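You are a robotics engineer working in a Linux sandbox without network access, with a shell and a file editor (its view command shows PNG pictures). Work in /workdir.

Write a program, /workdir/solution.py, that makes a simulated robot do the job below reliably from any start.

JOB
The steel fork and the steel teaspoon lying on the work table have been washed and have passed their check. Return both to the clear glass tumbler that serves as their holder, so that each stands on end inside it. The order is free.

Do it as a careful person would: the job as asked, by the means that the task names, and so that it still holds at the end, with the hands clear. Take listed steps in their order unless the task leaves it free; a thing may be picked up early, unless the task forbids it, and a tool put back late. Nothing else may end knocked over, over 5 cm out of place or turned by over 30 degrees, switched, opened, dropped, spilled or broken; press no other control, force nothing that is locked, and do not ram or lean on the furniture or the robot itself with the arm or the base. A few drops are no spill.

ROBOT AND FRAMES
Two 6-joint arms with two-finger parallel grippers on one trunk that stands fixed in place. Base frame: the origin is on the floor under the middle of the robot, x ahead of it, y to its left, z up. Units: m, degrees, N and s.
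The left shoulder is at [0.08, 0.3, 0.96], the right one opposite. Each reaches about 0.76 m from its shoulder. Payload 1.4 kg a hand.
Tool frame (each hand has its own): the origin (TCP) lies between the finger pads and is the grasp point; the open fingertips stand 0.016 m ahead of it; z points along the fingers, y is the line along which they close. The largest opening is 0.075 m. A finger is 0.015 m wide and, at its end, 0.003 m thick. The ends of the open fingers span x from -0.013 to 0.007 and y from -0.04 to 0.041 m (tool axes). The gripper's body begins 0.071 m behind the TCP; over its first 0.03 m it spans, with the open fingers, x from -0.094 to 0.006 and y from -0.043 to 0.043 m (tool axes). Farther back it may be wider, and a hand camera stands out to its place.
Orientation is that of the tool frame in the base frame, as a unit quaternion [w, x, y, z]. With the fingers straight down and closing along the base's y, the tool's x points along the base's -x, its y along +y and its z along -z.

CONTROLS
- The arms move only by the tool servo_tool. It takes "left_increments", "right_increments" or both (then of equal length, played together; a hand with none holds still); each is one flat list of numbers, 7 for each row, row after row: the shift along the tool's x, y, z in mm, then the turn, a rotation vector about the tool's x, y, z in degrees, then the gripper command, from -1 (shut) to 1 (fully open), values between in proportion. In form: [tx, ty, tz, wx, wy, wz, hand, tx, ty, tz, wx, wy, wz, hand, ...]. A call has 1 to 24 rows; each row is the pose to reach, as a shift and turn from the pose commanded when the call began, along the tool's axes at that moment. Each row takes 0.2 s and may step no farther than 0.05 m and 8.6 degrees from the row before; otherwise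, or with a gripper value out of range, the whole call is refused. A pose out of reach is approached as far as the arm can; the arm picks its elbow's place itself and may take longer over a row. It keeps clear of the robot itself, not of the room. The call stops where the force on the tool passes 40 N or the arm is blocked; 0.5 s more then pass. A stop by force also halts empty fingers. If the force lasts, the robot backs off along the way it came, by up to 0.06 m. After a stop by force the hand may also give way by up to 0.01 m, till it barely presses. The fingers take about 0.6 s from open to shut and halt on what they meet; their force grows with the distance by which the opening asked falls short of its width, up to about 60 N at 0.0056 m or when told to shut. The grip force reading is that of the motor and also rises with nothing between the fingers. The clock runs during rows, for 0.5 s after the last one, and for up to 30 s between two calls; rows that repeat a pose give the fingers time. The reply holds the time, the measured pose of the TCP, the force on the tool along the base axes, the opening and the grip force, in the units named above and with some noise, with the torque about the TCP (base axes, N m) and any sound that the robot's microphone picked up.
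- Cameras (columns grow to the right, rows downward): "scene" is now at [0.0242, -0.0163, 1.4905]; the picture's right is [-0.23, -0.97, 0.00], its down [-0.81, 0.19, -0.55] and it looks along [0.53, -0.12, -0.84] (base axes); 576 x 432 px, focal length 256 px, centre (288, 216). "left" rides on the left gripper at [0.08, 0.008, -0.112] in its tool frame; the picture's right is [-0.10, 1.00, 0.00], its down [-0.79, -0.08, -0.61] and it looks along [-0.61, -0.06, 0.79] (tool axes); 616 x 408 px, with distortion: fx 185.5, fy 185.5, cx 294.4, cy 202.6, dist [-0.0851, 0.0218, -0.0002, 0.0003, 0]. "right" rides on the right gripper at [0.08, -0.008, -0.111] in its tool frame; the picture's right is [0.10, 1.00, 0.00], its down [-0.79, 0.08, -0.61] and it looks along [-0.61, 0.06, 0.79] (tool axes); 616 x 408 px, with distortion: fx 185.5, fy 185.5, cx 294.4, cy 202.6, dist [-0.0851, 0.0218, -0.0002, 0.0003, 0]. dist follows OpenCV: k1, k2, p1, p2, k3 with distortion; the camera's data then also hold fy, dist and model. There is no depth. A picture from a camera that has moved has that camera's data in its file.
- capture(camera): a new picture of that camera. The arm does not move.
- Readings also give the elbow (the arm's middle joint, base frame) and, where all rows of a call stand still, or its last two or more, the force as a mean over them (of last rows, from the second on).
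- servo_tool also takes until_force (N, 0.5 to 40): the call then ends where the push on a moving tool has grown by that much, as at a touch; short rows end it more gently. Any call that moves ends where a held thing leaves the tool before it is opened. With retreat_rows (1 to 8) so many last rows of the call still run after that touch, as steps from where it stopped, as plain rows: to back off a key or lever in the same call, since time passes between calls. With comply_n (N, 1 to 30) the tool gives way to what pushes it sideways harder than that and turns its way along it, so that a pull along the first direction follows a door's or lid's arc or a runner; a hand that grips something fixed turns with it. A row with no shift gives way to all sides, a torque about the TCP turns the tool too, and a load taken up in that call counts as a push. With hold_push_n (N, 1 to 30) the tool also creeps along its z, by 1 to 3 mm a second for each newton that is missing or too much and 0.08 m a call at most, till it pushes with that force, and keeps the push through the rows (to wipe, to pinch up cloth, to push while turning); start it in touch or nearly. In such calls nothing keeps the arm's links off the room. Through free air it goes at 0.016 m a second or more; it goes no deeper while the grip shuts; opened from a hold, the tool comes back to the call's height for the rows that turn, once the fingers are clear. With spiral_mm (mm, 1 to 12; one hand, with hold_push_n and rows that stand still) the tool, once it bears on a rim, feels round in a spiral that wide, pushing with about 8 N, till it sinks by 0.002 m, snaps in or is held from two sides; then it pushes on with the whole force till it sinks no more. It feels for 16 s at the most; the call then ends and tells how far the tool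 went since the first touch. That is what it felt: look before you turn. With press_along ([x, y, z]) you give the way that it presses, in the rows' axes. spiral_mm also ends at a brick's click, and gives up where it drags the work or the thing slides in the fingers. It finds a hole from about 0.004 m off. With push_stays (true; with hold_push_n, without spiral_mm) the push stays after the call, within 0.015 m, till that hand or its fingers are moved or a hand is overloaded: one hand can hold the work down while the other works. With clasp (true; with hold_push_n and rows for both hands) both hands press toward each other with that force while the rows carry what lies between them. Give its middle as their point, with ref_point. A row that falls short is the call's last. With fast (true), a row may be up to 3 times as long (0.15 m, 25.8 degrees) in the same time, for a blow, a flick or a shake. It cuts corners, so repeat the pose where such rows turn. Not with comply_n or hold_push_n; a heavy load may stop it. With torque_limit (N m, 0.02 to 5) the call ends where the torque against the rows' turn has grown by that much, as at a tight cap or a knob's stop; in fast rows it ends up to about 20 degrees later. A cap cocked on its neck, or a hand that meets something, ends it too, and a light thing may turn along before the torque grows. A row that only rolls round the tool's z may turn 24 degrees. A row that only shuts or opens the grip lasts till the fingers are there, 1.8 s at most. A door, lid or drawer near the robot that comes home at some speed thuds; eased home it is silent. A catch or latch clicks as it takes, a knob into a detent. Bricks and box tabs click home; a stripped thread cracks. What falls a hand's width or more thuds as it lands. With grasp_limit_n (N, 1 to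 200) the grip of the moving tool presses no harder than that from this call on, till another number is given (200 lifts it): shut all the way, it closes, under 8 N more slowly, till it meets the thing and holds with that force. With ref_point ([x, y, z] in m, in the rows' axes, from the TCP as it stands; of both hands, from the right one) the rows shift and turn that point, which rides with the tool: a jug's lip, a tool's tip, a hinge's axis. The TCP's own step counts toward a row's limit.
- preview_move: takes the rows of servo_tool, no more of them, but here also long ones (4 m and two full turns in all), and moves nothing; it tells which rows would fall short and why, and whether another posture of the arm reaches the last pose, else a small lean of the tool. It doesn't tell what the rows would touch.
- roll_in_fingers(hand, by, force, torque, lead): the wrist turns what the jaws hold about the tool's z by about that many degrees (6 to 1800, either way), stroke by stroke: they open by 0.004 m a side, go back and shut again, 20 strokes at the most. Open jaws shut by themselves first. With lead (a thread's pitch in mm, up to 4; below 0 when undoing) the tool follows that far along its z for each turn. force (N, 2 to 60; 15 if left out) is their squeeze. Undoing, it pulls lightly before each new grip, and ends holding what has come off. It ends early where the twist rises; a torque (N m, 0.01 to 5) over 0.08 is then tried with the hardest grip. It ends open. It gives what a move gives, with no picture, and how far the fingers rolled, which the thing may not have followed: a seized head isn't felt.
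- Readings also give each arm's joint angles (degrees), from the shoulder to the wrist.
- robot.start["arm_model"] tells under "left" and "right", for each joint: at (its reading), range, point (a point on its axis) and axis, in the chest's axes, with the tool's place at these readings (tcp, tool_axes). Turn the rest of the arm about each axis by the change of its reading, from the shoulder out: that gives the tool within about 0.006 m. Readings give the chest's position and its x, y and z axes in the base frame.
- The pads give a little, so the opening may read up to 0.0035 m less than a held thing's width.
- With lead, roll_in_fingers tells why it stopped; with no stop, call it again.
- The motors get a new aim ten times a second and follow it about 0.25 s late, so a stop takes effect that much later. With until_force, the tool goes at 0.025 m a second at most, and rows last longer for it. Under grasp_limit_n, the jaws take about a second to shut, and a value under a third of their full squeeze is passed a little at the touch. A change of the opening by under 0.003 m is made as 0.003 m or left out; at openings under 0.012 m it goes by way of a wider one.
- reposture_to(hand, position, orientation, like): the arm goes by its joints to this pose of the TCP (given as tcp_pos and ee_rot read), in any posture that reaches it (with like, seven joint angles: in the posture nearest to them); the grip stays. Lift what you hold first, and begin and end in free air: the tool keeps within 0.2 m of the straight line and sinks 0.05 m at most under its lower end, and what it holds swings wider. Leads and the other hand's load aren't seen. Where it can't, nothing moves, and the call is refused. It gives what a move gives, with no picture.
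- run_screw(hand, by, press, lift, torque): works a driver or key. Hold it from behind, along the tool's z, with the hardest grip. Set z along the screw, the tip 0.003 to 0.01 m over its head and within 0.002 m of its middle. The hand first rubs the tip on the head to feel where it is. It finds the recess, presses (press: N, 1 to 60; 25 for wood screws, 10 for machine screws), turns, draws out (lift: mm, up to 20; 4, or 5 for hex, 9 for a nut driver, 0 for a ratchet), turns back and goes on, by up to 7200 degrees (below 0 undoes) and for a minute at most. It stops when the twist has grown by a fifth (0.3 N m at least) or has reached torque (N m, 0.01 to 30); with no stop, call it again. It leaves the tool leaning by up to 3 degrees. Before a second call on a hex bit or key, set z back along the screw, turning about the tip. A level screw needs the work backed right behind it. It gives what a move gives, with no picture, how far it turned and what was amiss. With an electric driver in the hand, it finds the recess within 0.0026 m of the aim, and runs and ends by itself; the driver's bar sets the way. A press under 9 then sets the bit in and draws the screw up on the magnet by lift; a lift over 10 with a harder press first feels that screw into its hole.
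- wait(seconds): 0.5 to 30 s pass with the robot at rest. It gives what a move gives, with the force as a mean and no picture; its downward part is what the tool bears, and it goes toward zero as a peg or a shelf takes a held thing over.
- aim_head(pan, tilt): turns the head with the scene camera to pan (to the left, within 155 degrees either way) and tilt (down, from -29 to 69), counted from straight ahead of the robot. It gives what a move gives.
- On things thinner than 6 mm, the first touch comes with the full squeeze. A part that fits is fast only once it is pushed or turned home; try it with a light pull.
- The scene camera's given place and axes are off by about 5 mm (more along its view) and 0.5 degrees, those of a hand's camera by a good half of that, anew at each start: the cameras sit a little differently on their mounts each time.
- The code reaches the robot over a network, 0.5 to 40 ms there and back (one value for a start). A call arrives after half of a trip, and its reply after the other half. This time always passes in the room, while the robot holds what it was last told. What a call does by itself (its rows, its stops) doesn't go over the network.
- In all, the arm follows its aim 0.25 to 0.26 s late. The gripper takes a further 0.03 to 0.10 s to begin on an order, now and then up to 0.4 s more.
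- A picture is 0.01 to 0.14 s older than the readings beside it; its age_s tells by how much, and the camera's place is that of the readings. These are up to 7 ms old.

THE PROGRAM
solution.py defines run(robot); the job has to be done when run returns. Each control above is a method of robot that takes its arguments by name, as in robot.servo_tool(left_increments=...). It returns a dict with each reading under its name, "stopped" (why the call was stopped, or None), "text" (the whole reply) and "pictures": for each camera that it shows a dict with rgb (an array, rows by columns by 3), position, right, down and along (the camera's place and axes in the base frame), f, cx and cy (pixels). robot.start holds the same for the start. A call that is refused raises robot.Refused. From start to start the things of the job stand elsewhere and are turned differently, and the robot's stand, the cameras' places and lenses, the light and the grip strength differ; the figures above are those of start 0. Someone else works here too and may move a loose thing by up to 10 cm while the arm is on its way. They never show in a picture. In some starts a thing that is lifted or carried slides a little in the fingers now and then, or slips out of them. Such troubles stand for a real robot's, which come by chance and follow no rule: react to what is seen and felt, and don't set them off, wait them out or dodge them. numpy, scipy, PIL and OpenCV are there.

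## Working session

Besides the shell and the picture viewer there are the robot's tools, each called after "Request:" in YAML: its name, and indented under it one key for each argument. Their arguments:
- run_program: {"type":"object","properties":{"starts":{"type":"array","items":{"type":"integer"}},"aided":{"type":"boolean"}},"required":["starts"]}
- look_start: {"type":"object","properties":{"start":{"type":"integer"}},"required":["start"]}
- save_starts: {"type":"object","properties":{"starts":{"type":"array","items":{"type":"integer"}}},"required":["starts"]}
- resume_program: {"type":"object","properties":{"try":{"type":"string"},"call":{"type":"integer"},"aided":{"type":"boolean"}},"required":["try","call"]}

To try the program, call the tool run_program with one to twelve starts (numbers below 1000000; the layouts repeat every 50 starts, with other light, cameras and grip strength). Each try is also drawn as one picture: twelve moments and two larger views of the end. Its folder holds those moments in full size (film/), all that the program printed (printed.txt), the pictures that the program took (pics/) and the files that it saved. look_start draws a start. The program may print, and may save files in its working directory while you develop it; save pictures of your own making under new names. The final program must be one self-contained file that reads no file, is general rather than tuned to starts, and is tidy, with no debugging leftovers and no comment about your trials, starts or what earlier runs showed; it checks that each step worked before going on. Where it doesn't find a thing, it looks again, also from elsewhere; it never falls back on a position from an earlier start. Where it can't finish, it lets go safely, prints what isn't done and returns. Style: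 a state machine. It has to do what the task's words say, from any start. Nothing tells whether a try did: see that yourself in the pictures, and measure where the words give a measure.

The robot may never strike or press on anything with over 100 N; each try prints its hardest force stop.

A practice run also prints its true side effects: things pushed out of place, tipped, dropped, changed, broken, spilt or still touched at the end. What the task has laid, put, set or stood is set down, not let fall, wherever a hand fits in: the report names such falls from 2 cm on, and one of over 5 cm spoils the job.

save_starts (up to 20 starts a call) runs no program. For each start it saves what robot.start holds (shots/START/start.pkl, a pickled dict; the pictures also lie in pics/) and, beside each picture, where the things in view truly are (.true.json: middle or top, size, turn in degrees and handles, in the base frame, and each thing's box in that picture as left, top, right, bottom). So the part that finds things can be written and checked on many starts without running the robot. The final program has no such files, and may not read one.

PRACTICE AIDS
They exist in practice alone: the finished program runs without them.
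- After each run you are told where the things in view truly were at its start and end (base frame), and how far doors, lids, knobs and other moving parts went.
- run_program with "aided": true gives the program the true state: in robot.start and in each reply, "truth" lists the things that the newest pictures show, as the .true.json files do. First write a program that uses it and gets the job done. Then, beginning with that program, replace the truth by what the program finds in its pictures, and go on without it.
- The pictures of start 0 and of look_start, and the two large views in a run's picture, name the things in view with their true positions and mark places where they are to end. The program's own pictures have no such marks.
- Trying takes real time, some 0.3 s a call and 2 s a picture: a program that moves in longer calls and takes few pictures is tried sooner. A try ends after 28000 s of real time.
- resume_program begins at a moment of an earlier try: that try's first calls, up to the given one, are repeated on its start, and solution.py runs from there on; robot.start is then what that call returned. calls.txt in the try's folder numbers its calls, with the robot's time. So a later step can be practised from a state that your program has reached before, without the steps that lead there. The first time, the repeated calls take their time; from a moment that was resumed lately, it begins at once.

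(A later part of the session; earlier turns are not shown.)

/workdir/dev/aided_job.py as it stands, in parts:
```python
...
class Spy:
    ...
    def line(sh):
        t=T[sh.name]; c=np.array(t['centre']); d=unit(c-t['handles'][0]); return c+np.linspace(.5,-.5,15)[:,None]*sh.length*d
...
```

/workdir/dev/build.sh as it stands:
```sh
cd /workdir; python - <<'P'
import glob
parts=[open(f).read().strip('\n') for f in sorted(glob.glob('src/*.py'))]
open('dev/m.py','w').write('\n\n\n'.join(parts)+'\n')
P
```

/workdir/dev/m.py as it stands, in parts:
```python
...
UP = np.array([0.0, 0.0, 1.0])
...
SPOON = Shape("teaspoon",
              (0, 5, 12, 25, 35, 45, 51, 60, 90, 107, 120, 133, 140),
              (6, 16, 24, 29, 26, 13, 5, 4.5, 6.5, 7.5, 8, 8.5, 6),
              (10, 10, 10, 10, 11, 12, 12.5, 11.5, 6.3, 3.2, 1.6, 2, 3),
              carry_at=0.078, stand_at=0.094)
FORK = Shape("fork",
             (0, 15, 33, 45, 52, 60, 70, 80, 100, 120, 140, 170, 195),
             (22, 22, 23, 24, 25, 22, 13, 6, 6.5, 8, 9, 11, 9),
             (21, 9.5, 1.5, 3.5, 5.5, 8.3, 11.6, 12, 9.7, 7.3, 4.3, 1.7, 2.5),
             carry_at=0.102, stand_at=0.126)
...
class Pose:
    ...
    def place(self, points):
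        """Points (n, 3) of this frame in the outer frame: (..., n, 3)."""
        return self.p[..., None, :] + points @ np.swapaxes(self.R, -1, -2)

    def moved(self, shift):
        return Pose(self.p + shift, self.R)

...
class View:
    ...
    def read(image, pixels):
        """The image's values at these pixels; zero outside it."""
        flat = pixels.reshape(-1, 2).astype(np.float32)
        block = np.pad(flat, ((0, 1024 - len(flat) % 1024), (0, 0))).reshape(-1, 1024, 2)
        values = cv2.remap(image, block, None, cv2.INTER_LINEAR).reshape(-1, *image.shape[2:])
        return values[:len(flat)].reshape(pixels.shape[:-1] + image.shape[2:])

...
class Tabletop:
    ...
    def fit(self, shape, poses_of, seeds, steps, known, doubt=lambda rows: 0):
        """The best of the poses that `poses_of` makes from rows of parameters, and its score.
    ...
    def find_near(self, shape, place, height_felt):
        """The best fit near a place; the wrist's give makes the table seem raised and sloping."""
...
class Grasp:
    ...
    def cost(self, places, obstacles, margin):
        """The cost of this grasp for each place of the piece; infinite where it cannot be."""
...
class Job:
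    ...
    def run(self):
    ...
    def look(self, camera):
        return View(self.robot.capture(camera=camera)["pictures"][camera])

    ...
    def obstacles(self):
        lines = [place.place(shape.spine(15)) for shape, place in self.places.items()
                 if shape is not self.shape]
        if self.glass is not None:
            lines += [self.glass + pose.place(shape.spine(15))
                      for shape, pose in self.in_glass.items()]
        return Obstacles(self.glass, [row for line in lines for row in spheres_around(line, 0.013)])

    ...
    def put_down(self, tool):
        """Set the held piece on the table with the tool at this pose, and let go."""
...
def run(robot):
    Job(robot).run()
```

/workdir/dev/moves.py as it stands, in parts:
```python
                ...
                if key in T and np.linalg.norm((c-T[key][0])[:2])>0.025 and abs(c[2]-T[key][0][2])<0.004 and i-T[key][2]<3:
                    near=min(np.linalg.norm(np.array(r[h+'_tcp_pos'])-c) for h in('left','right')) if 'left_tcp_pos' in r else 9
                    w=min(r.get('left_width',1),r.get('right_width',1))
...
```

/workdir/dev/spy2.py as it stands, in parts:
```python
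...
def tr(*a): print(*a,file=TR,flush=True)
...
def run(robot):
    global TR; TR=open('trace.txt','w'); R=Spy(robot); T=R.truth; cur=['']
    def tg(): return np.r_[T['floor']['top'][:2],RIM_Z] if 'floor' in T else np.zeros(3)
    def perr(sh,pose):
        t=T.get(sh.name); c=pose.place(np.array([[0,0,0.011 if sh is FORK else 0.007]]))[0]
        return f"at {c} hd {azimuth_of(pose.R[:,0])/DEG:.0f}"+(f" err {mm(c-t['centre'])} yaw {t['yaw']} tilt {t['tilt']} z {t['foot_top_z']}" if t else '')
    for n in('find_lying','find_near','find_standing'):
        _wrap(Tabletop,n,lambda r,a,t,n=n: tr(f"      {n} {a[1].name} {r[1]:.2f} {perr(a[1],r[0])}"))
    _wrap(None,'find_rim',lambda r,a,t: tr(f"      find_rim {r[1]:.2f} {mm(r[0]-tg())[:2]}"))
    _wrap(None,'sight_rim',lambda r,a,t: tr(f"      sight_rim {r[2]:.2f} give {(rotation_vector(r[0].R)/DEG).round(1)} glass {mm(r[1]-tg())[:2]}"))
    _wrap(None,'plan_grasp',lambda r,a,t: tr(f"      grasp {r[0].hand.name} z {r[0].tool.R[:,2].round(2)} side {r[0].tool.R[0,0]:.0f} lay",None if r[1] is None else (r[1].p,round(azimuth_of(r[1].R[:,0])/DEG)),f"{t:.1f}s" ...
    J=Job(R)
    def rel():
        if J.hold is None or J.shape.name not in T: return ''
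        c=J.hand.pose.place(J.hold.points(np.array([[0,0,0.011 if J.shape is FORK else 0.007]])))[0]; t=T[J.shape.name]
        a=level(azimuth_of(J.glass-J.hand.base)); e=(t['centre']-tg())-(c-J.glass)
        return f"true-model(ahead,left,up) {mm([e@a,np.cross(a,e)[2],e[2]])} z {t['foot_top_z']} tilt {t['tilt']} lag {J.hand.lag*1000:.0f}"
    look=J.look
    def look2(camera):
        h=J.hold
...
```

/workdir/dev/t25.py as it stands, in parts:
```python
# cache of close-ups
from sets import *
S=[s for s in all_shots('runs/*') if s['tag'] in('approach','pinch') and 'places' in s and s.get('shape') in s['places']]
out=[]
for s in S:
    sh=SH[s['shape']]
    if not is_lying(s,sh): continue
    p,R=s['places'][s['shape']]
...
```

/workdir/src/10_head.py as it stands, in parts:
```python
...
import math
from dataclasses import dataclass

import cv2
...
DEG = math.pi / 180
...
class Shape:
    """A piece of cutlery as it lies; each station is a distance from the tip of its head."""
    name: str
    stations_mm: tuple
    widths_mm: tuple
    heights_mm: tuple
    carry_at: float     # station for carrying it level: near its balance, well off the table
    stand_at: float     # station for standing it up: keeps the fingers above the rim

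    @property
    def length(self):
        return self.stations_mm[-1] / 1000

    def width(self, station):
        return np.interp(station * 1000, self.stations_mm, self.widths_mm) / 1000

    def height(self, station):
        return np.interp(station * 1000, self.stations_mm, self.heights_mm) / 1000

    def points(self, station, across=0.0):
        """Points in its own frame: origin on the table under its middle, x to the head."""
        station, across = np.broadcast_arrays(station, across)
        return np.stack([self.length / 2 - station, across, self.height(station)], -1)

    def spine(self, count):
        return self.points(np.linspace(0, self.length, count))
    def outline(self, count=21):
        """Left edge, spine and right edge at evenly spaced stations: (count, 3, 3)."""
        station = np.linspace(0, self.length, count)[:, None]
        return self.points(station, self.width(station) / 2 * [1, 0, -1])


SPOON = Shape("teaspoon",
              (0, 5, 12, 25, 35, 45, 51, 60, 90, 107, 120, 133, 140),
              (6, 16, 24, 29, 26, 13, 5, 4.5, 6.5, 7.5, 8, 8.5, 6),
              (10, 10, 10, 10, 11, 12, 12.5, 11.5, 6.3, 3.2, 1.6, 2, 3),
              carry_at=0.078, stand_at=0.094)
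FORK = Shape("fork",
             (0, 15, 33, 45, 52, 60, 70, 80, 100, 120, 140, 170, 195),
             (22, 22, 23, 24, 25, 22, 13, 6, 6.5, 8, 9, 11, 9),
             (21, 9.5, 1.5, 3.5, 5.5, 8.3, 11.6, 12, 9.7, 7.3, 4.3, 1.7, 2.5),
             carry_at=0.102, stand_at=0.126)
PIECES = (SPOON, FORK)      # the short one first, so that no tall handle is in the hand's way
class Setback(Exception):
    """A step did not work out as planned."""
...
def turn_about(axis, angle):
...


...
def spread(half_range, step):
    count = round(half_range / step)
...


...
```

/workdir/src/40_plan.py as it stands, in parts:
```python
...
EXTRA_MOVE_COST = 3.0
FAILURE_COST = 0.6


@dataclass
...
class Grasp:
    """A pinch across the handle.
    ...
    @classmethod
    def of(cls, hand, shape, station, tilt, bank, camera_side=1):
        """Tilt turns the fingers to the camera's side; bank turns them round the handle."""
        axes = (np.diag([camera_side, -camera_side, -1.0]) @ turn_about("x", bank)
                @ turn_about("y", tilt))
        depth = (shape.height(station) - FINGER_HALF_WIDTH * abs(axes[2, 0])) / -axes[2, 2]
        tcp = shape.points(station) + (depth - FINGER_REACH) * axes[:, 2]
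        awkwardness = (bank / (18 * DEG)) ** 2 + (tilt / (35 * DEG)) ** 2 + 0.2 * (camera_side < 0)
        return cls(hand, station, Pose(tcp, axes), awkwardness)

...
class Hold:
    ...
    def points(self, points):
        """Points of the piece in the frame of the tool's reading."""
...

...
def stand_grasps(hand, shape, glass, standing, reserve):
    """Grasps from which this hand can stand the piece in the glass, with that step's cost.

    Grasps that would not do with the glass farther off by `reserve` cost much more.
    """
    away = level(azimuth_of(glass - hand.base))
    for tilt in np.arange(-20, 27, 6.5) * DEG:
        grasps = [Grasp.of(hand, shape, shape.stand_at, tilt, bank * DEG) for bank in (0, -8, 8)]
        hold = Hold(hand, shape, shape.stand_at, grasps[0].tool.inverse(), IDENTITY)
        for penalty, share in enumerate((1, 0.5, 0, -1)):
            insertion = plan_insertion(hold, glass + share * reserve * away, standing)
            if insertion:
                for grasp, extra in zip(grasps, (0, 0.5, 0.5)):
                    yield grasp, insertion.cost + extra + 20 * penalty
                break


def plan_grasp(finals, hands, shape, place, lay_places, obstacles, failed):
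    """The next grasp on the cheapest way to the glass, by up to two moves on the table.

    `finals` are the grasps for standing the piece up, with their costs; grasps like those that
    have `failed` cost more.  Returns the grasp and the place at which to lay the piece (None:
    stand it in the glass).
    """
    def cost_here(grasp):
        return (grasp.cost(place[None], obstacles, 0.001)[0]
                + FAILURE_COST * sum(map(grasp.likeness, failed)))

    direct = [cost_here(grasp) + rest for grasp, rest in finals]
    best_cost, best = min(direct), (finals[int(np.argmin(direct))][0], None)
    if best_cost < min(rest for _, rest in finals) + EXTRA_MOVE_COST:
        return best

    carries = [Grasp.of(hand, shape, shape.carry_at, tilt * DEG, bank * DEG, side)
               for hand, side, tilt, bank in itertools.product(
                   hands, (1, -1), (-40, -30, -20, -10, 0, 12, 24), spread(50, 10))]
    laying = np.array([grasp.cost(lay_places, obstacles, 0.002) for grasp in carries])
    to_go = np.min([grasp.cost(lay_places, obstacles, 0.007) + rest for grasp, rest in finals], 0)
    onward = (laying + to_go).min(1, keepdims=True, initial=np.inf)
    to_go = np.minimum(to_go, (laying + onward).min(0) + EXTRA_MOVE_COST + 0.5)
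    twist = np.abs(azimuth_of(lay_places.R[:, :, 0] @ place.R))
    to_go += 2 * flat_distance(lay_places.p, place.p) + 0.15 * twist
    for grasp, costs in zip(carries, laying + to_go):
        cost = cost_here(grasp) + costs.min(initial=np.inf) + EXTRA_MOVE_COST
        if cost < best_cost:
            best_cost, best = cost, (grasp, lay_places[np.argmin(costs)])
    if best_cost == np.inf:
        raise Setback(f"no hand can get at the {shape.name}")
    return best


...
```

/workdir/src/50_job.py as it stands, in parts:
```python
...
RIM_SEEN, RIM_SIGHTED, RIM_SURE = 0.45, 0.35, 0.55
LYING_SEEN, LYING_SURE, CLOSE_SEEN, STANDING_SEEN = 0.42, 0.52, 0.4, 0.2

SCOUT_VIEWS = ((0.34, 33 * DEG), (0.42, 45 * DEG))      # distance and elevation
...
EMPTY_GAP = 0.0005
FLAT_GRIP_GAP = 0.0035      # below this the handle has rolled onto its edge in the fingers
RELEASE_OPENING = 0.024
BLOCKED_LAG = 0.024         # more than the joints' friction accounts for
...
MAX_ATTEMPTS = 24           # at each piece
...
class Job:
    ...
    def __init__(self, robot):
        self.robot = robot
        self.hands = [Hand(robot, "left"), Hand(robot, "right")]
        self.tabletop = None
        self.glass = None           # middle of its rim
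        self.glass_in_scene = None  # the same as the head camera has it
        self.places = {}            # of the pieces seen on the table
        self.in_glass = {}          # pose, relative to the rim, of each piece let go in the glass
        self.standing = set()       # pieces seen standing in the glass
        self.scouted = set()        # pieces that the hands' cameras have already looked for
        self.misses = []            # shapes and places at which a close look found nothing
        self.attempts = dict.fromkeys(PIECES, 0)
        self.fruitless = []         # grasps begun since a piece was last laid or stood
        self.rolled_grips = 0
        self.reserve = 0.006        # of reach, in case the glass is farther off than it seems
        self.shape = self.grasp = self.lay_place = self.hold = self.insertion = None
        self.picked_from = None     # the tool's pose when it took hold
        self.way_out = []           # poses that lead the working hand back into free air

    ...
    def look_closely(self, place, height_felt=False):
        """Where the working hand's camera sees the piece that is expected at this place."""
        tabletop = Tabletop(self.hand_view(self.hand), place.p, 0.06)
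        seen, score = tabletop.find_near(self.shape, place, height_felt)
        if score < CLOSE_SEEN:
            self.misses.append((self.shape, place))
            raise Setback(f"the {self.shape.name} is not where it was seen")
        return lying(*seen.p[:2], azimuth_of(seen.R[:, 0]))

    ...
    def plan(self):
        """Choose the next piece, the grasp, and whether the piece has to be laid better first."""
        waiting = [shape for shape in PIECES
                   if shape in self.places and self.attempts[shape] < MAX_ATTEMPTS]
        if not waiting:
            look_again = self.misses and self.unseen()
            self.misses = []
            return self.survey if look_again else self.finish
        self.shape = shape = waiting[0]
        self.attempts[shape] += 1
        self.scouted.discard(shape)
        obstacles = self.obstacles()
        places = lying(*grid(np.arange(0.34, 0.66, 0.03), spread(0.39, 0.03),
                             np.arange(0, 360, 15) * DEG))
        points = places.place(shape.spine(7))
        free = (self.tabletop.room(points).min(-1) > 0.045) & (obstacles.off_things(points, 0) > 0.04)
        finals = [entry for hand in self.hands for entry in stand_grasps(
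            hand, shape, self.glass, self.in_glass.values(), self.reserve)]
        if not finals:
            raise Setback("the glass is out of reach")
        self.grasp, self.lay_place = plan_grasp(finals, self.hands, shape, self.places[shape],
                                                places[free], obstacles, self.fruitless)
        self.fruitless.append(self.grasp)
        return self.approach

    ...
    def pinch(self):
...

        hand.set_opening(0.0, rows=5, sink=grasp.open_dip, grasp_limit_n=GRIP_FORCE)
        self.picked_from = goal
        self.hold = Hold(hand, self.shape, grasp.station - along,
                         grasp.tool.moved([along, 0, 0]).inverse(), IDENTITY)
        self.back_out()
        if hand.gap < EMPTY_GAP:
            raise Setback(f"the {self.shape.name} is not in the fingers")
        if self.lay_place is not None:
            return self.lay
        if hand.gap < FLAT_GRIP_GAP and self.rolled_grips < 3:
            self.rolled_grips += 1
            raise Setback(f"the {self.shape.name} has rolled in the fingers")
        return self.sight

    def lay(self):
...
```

```bash
cd /workdir; cp -r src dev/src_021; python - <<'E'
import re
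def sub(f,a,b):
    s=open(f).read(); assert s.count(a)==1,(f,a,s.count(a)); open(f,'w').write(s.replace(a,b))
H='src/10_head.py'
sub(H,"from dataclasses import dataclass\n","from dataclasses import dataclass, replace\n")
sub(H,"""    stand_at: float     # station for standing it up: keeps the fingers above the rim
""","""    stand_at: float     # station for standing it up: keeps the fingers above the rim
    bends_mm: tuple = ()    # of its spine to the left, if it lies on an edge
""")
sub(H,"""        station, across = np.broadcast_arrays(station, across)
        return np.stack(""","""        station, across = np.broadcast_arrays(station, across)
        if self.bends_mm:
            across = across + np.interp(station * 1000, self.stations_mm, self.bends_mm) / 1000
        return np.stack(""")
sub(H,"""        return self.points(station, self.width(station) / 2 * [1, 0, -1])
""","""        return self.points(station, self.width(station) / 2 * [1, 0, -1])

    def turned_over(self):
        \"\"\"Its shapes when it lies face down, on its left edge and on its right edge.\"\"\"
        widths, heights = np.array(self.widths_mm), np.array(self.heights_mm)
        share = np.array(self.stations_mm) / self.stations_mm[-1]
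        arch = heights[0] + share * (heights[-1] - heights[0]) - heights
        yield replace(self, heights_mm=tuple(arch - arch.min() + 1))
        for side in (1, -1):
            yield replace(self, widths_mm=tuple(1.5 + widths / 4),
                          heights_mm=tuple((widths.max() * (1 - share) + widths[-1] * share) / 2),
                          bends_mm=tuple(side * (heights - 1000 * self.height(self.stand_at))))
""")
P='src/40_plan.py'
sub(P,'''    def of(cls, hand, shape, station, tilt, bank, camera_side=1):
        """Tilt turns the fingers to the camera's side; bank turns them round the handle."""
        axes = (np.diag([camera_side, -camera_side, -1.0]) @ turn_about("x", bank)
                @ turn_about("y", tilt))
''','''    def of(cls, hand, shape, station, tilt, bank, camera_side=1, skew=0.0):
        """Tilt turns the fingers to the camera's side, bank round the handle, skew off its line."""
        axes = (turn_about("z", skew) @ np.diag([camera_side, -camera_side, -1.0])
                @ turn_about("x", bank) @ turn_about("y", tilt))
''')
sub(P,'''        awkwardness = (bank / (18 * DEG)) ** 2 + (tilt / (35 * DEG)) ** 2 + 0.2 * (camera_side < 0)
''','''        awkwardness = ((bank / (18 * DEG)) ** 2 + (tilt / (35 * DEG)) ** 2
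                       + (skew / (20 * DEG)) ** 2 + 0.2 * (camera_side < 0))
''')
sub(P,'''    carries = [Grasp.of(hand, shape, shape.carry_at, tilt * DEG, bank * DEG, side)
               for hand, side, tilt, bank in itertools.product(
                   hands, (1, -1), (-40, -30, -20, -10, 0, 12, 24), spread(50, 10))]
''','''    carries = carry_grasps(hands, shape, [0], (-40, -30, -20, -10, 0, 12, 24), [0])
    if min(map(cost_here, carries)) > AWKWARD:
        far_reaching = carry_grasps(hands, shape, (-0.02, 0, 0.016), range(-60, 50, 10),
                                    (0, -28, 28))
        carries += sorted(far_reaching, key=cost_here)[:40]
''')
sub(P,'''def plan_grasp(finals,''','''def carry_grasps(hands, shape, shifts, tilts, skews):
    """Grasps for carrying the piece level; tilts and skews are in degrees."""
    return [Grasp.of(hand, shape, shape.carry_at + shift, tilt * DEG, bank * DEG, side, skew * DEG)
            for hand, side, shift, tilt, bank, skew
            in itertools.product(hands, (1, -1), shifts, tilts, spread(50, 10), skews)]


def plan_grasp(finals,''')
sub(P,'''FAILURE_COST = 0.6
''','''FAILURE_COST = 0.6
AWKWARD = 6.0           # cost of a grasp above which rarer ones are considered too
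''')
sub(P,'''    have `failed` cost more.  Returns the grasp and the place at which to lay the piece (None:
    stand it in the glass).
''','''    have `failed` cost more.  Returns the grasp and the place at which to lay the piece (None:
    stand it in the glass), or None if no hand can get at the piece.
''')
sub(P,'''    if best_cost == np.inf:
        raise Setback(f"no hand can get at the {shape.name}")
    return best
''','''    return best if best_cost < np.inf else None
''')
sub(P,"for grasp, extra in zip(grasps, (0, 0.5, 0.5)):","for grasp, extra in zip(grasps, (0, 1, 1)):")
J='src/50_job.py'
sub(J,'''        self.grasp, self.lay_place = plan_grasp(finals, self.hands, shape, self.places[shape],
                                                places[free], obstacles, self.fruitless)
''','''        choice = plan_grasp(finals, self.hands, shape, self.places[shape], places[free], obstacles,
                            self.fruitless)
        if choice is None:
            self.attempts[shape] += MAX_ATTEMPTS // 4
            raise Setback(f"no hand can get at the {shape.name}")
        self.grasp, self.lay_place = choice
''')
sub(J,'''        if self.lay_place is not None:
            return self.lay
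        if hand.gap < FLAT_GRIP_GAP and self.rolled_grips < 3:
            self.rolled_grips += 1
            raise Setback(f"the {self.shape.name} has rolled in the fingers")
        return self.sight
''','''        return self.sight if self.lay_place is None else self.lay
''')
sub(J,"        self.rolled_grips = 0\n","")
sub(J,"FLAT_GRIP_GAP = 0.0035      # below this the handle has rolled onto its edge in the fingers\n","")
sub(J,'''        seen, score = tabletop.find_near(self.shape, place, height_felt)
        if score < CLOSE_SEEN:
''','''        fits = [tabletop.find_near(self.shape, place, height_felt)]
        if fits[0][1] < CLOSE_SURE:
            fits += [tabletop.find_near(shape, place, height_felt)
                     for shape in self.shape.turned_over()]
        seen, score = max(fits, key=lambda fit: fit[1])
        if score < CLOSE_SEEN:
''')
sub(J,"LYING_SEEN, LYING_SURE, CLOSE_SEEN, STANDING_SEEN = 0.42, 0.52, 0.4, 0.2\n","LYING_SEEN, LYING_SURE = 0.42, 0.52\nCLOSE_SEEN, CLOSE_SURE = 0.4, 0.55\nSTANDING_SEEN = 0.2\n")
E
sed -i "s|_wrap(None,'plan_grasp',lambda r,a,t: tr(|_wrap(None,'plan_grasp',lambda r,a,t: r and tr(|; s|side {r\[0\].tool.R\[0,0\]:.0f} lay|x {r[0].tool.R[:,0].round(2)} st {r[0].station:.3f} awk {r[0].awkwardness:.1f} lay|; s|{n} {a\[1\].name} {r\[1\]:.2f}|{n} {a[1].name}{'' if a[1] in PIECES else '/edge' if a[1].bends_mm else '/down'} {r[1]:.2f}|" dev/spy2.py; sh dev/mk.sh; cat dev/t32.py; cd dev; python t25.py | head -1
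```

```text
import t30
from t30 import *
def felt(s):
    h=hand_of(s); tips=h.pose.place(np.array([(x,sd*(h.gap/2+0.0015),0.016) for x in(-0.007,0.007) for sd in(1,-1)])); return tips[:,2].min()-0.9
def mkF(pitch_sd,rise_a,rise_p,halo=None,smap={},**k):
    def E(s):
        v,sh,exp,T=prep(s); steel_map(T,v,exp,**smap)
        if exp.R[:,0]@tplace(s,sh).R[:,0]<0: exp=Pose(exp.p,exp.R@turn_about('z',math.pi))
        if halo: T.halo=0.001+halo/T.scale
        if s['tag']=='pinch': exp=exp.moved((felt(s)-0.001)*UP)
        return near5(T,sh,exp,pitch_sd,rise_sd=rise_p if s['tag']=='pinch' else rise_a,**k),T
    return E
V.update(F1=mkF(30*DEG,0.06,0.02),F2=mkF(30*DEG,0.06,0.02,halo=5),F3=mkF(30*DEG,0.06,0.02,halo=5,smap=dict(frac=0.08,rng=1.4)))
def show(names,idx,k=2):
    ims=[]
    for i in idx:
        s=D[i]; sh=SH[s['shape']]
        for name in names:
            (pl,sc),T=V[name](s); v=T.view; x0,x1=205,405
            for src in (s['pic']['rgb'],np.dstack([grey(T.steel*T.table)]*3)//2):
                im=cv2.resize(src[:260,x0:x1],None,fx=k,fy=k,interpolation=cv2.INTER_CUBIC); draw(im,v,outl(sh,pl),(0,255,0),k,(x0,0))
                cv2.putText(im,f"{i} {name} {sc:.2f}",(5,20),0,0.6,(255,0,0),2); ims.append(im)
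    mont([i[...,::-1] for i in ims],'v.png',4)
if __name__=='__main__':
    if len(sys.argv)>2: show(sys.argv[1].split(','),[int(a) for a in sys.argv[2].split(',')])
    else: go(sys.argv[1].split(','))
466 50
```

```bash
cd /workdir; cat > dev/flip.py <<'E'
class Flipper(Job):
    def plan(self):
        while self.todo:
            shape,b2=self.todo.pop(0)
            if shape not in self.places: continue
            self.shape=shape; place=self.places[shape]; ob=self.obstacles(); best=(np.inf,)
            for hand,side,tilt,sg in itertools.product(self.hands,(1,-1),(-30,-15,0,15),(1,-1)):
                st=shape.stand_at-0.004
                g1=Grasp.of(hand,shape,st,tilt*DEG,sg*32*DEG,side); g2=Grasp.of(hand,shape,st,tilt*DEG,sg*b2*DEG,side)
                c=g1.cost(place[None],ob,0.004)[0]+g2.cost(place[None],ob,0.004)[0]
                if c<best[0]: best=(c,g1,g2)
            if best[0]<np.inf:
                _,self.grasp,self.g2=best; self.lay_place=place; tr('FLIP',shape.name,b2); return self.approach
        return None
    def lay(self):
        tr('flip gap',self.hand.gap)
        self.put_down((self.lay_place@self.g2.tool).moved(0.004*UP)); return self.survey
def pre(R):
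    F=Flipper(R); k=int(round(R.start['left_tcp_pos'][0]*1e4))%3
    F.todo=[(FORK,(-3,-45,-3)[k]),(SPOON,(-45,-45,-3)[k])]; F.run()
    R.start=dict(R.start,**{k:v for k,v in R.log[-1][2].items() if k!='pictures'}); R.start=R.wait(seconds=0.5)
E
sed -i "s|^    J=Job(R)$|    if 'pre' in globals(): pre(R)\n    J=Job(R)|" dev/spy2.py; sh dev/build.sh; cat dev/m.py dev/flip.py dev/spy2.py > solution.py; python -c "import solution"
```

```text
(no output)
```

Request:
run_program:
  starts: [95,96,97,98,99,83]
  aided: true

```text
start 95: the program ran to its end; ended at 184 s after 102 calls; force stops 0; side effects: none; picture: runs/022_start95/film.png
truly, at the start (base frame, m): fork middle [0.491, 0.109, 0.911], turned 59.0 degrees; tumbler top [0.7, -0.023, 0.912], turned 20.0 degrees; teaspoon middle [0.347, -0.111, 0.907], turned -162.0 degrees; cutlery drawer middle [0.506, 0.127, 0.768], slid to 0.0 (shut 0.0, open 0.34); utensil drawer middle [0.506, -0.45, 0.768], slid to 0.0 (shut 0.0, open 0.34)
truly, at the end (base frame, m): fork middle [0.715, -0.05, 0.99], turned 120.0 degrees; tumbler top [0.7, -0.023, 0.912], turned 20.0 degrees; teaspoon middle [0.721, -0.038, 0.974], turned -160.0 degrees; utensil drawer middle [0.506, -0.45, 0.768], slid to 0.0 (shut 0.0, open 0.34)
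truly, parts that move: cutlery drawer slides from 0 (shut) to 340 (open) mm: 0 at the start, 0 to 0 on the way, 0 at the end; utensil drawer slides from 0 (shut) to 340 (open) mm: 0 at the start, 0 to 0 on the way, 0 at the end; wire clamp lever turns from 0 (shut) to 155 (open) degrees: -0 at the start, -0 to -0 on the way, -0 at the end; wire clamp bow slides from 0 (shut) to 9 (open) mm: 1.5 at the start, 1.5 to 1.5 on the way, 1.5 at the end; wire clamp loop turns from 0 (shut) to 235 (open) degrees: -0.3 at the start, -0.3 to -0.3 on the way, -0.3 at the end; wooden jar lid turns from 0 (shut) to 125 (open) degrees: -0 at the start, -0 to -0 on the way, -0 at the end
The teaspoon stands in the glass.
The fork stands in the glass.

start 96: the program ran to its end; ended at 242 s after 144 calls; force stops 0; side effects: none; picture: runs/022_start96/film.png
truly, at the start (base frame, m): fork middle [0.426, 0.204, 0.911], turned 151.0 degrees; tumbler top [0.696, -0.045, 0.912], turned -13.0 degrees; teaspoon middle [0.542, -0.152, 0.907], turned -150.0 degrees; cutlery drawer middle [0.556, 0.077, 0.768], slid to 0.0 (shut 0.0, open 0.34); utensil drawer middle [0.556, -0.5, 0.768], slid to 0.0 (shut 0.0, open 0.34); tumbler middle [0.696, -0.045, 0.946], turned -13.0 degrees
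truly, at the end (base frame, m): fork middle [0.722, -0.062, 0.991], turned 151.0 degrees; teaspoon middle [0.725, -0.045, 0.976], turned -127.0 degrees; utensil drawer middle [0.556, -0.5, 0.768], slid to 0.0 (shut 0.0, open 0.34)
truly, parts that move: cutlery drawer slides from 0 (shut) to 340 (open) mm: 0 at the start, 0 to 0 on the way, 0 at the end; utensil drawer slides from 0 (shut) to 340 (open) mm: 0 at the start, 0 to 0 on the way, 0 at the end; wire clamp lever turns from 0 (shut) to 155 (open) degrees: -0 at the start, -0 to -0 on the way, -0 at the end; wire clamp bow slides from 0 (shut) to 9 (open) mm: 1.5 at the start, 1.5 to 1.5 on the way, 1.5 at the end; wooden jar lid turns from 0 (shut) to 125 (open) degrees: -0 at the start, -0 to -0 on the way, -0 at the end; wire clamp loop turns from 0 (shut) to 235 (open) degrees: -0.3 at the start, -0.3 to -0.3 on the way, -0.3 at the end
Setback in step 'lay': the left hand was stopped: stopped in row 6 (left hand): the held thing left the tool; the commanded pose is now the measured one
Setback in step 'sight': the right hand was stopped: stopped in row 8 (right hand): the held thing left the tool; the commanded pose is now the measured one
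The teaspoon stands in the glass.
The fork stands in the glass.

start 97: the program ran to its end; ended at 153 s after 88 calls; force stops 0; side effects: none; picture: runs/022_start97/film.png
truly, at the start (base frame, m): fork middle [0.486, 0.065, 0.911], turned -159.0 degrees; tumbler top [0.719, 0.055, 0.912], turned -174.0 degrees; teaspoon middle [0.593, -0.069, 0.907], turned -165.0 degrees; cutlery drawer middle [0.506, 0.127, 0.768], slid to 0.0 (shut 0.0, open 0.34); utensil drawer middle [0.506, -0.45, 0.768], slid to 0.0 (shut 0.0, open 0.34)
truly, at the end (base frame, m): fork middle [0.746, 0.048, 0.992], turned 166.0 degrees; tumbler top [0.719, 0.055, 0.912], turned -174.0 degrees; teaspoon middle [0.747, 0.052, 0.974], turned 125.0 degrees; utensil drawer middle [0.506, -0.45, 0.768], slid to 0.0 (shut 0.0, open 0.34)
truly, parts that move: cutlery drawer slides from 0 (shut) to 340 (open) mm: 0 at the start, 0 to 0 on the way, 0 at the end; utensil drawer slides from 0 (shut) to 340 (open) mm: 0 at the start, 0 to 0 on the way, 0 at the end; wire clamp lever turns from 0 (shut) to 155 (open) degrees: -0 at the start, -0 to -0 on the way, -0 at the end; wire clamp bow slides from 0 (shut) to 9 (open) mm: 1.5 at the start, 1.5 to 1.5 on the way, 1.5 at the end; wooden jar lid turns from 0 (shut) to 125 (open) degrees: -0 at the start, -0 to -0 on the way, -0 at the end; wire clamp loop turns from 0 (shut) to 235 (open) degrees: -0.3 at the start, -0.3 to -0.3 on the way, -0.3 at the end
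The teaspoon stands in the glass.
The fork stands in the glass.

start 98: the program ran to its end; ended at 168 s after 90 calls; force stops 0; side effects: none; picture: runs/022_start98/film.png
truly, at the start (base frame, m): fork middle [0.482, 0.06, 0.911], turned 135.0 degrees; tumbler top [0.755, -0.004, 0.912], turned -174.0 degrees; teaspoon middle [0.555, -0.105, 0.907], turned 3.0 degrees; cutlery drawer middle [0.556, 0.077, 0.768], slid to 0.0 (shut 0.0, open 0.34); utensil drawer middle [0.556, -0.5, 0.768], slid to 0.0 (shut 0.0, open 0.34)
truly, at the end (base frame, m): fork middle [0.784, -0.014, 0.99], turned 162.0 degrees; tumbler top [0.755, -0.004, 0.912], turned -174.0 degrees; teaspoon middle [0.784, -0.007, 0.975], turned -138.0 degrees; utensil drawer middle [0.556, -0.5, 0.768], slid to 0.0 (shut 0.0, open 0.34)
truly, parts that move: cutlery drawer slides from 0 (shut) to 340 (open) mm: 0 at the start, 0 to 0 on the way, 0 at the end; utensil drawer slides from 0 (shut) to 340 (open) mm: 0 at the start, 0 to 0 on the way, 0 at the end; wire clamp lever turns from 0 (shut) to 155 (open) degrees: -0 at the start, -0 to -0 on the way, -0 at the end; wooden jar lid turns from 0 (shut) to 125 (open) degrees: -0 at the start, -0 to -0 on the way, -0 at the end; wire clamp loop turns from 0 (shut) to 235 (open) degrees: -0.3 at the start, -0.3 to -0.3 on the way, -0.3 at the end; wire clamp bow slides from 0 (shut) to 9 (open) mm: 1.5 at the start, 1.5 to 1.5 on the way, 1.5 at the end
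The teaspoon stands in the glass.
The fork stands in the glass.

start 99: the program ran to its end; ended at 245 s after 140 calls; force stops 0; side effects: none; picture: runs/022_start99/film.png
truly, at the start (base frame, m): fork middle [0.524, 0.333, 0.911], turned 21.0 degrees; tumbler top [0.588, 0.108, 0.912], turned -94.0 degrees; teaspoon middle [0.466, -0.174, 0.907], turned -39.0 degrees; tumbler middle [0.588, 0.108, 0.946], turned -94.0 degrees; utensil drawer middle [0.606, -0.45, 0.768], slid to 0.0 (shut 0.0, open 0.34); cutlery drawer middle [0.606, 0.127, 0.768], slid to 0.0 (shut 0.0, open 0.34)
truly, at the end (base frame, m): fork middle [0.618, 0.099, 0.99], turned 161.0 degrees; tumbler top [0.588, 0.108, 0.912], turned -94.0 degrees; teaspoon middle [0.606, 0.135, 0.98], turned -131.0 degrees
truly, parts that move: utensil drawer slides from 0 (shut) to 340 (open) mm: 0 at the start, 0 to 0 on the way, 0 at the end; cutlery drawer slides from 0 (shut) to 340 (open) mm: 0 at the start, 0 to 0 on the way, 0 at the end; wooden jar lid turns from 0 (shut) to 125 (open) degrees: -0 at the start, -0 to -0 on the way, -0 at the end
Setback in step 'sight': the right hand was stopped: stopped in row 8 (right hand): the held thing left the tool; the commanded pose is now the measured one
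Setback in step 'lay': the left hand was stopped: stopped in row 5 (left hand): the held thing left the tool; the commanded pose is now the measured one
Setback in step 'sight': the left hand was stopped: stopped in row 9 (left hand): the held thing left the tool; the commanded pose is now the measured one
The teaspoon stands in the glass.
The fork stands in the glass.

start 83: the program ran to its end; ended at 684 s after 353 calls; force stops 0; side effects: none; picture: runs/022_start83/film.png
truly, at the start (base frame, m): fork middle [0.563, 0.193, 0.911], turned -102.0 degrees; tumbler top [0.749, -0.029, 0.912], turned 178.0 degrees; teaspoon middle [0.459, -0.237, 0.907], turned -157.0 degrees; cutlery drawer middle [0.556, 0.077, 0.768], slid to 0.0 (shut 0.0, open 0.34); utensil drawer middle [0.556, -0.5, 0.768], slid to 0.0 (shut 0.0, open 0.34)
truly, at the end (base frame, m): fork middle [0.743, -0.001, 0.994], turned -74.0 degrees; tumbler top [0.749, -0.029, 0.912], turned 178.0 degrees; teaspoon middle [0.745, -0.006, 0.972], turned -133.0 degrees; utensil drawer middle [0.556, -0.5, 0.768], slid to 0.0 (shut 0.0, open 0.34)
truly, parts that move: cutlery drawer slides from 0 (shut) to 340 (open) mm: 0 at the start, 0 to 0 on the way, 0 at the end; utensil drawer slides from 0 (shut) to 340 (open) mm: 0 at the start, 0 to 0 on the way, 0 at the end; wire clamp lever turns from 0 (shut) to 155 (open) degrees: -0 at the start, -0 to -0 on the way, -0 at the end; wire clamp bow slides from 0 (shut) to 9 (open) mm: 1.5 at the start, 1.5 to 1.5 on the way, 1.5 at the end; wooden jar lid turns from 0 (shut) to 125 (open) degrees: -0 at the start, -0 to -0 on the way, -0 at the end; wire clamp loop turns from 0 (shut) to 235 (open) degrees: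 -0.3 at the start, -0.3 to -0.3 on the way, -0.3 at the end
Setback in step 'approach': the teaspoon is not where it was seen
Setback in step 'insert': the left hand was stopped: stopped in row 6 (left hand): the arm was blocked; the commanded pose is now the measured one
Setback in step 'pinch': the fork is not in the fingers
Setback in step 'insert': the fork met something on its way down
Setback in step 'pinch': the fork is not where it was seen
Setback in step 'insert': the left hand was stopped: stopped in row 8 (left hand): the arm was blocked; the commanded pose is now the measured one
Setback in step 'pinch': the fork is not where it was seen
Setback in step 'pinch': the fork is not where it was seen
The teaspoon stands in the glass.
The fork stands in the glass.
```

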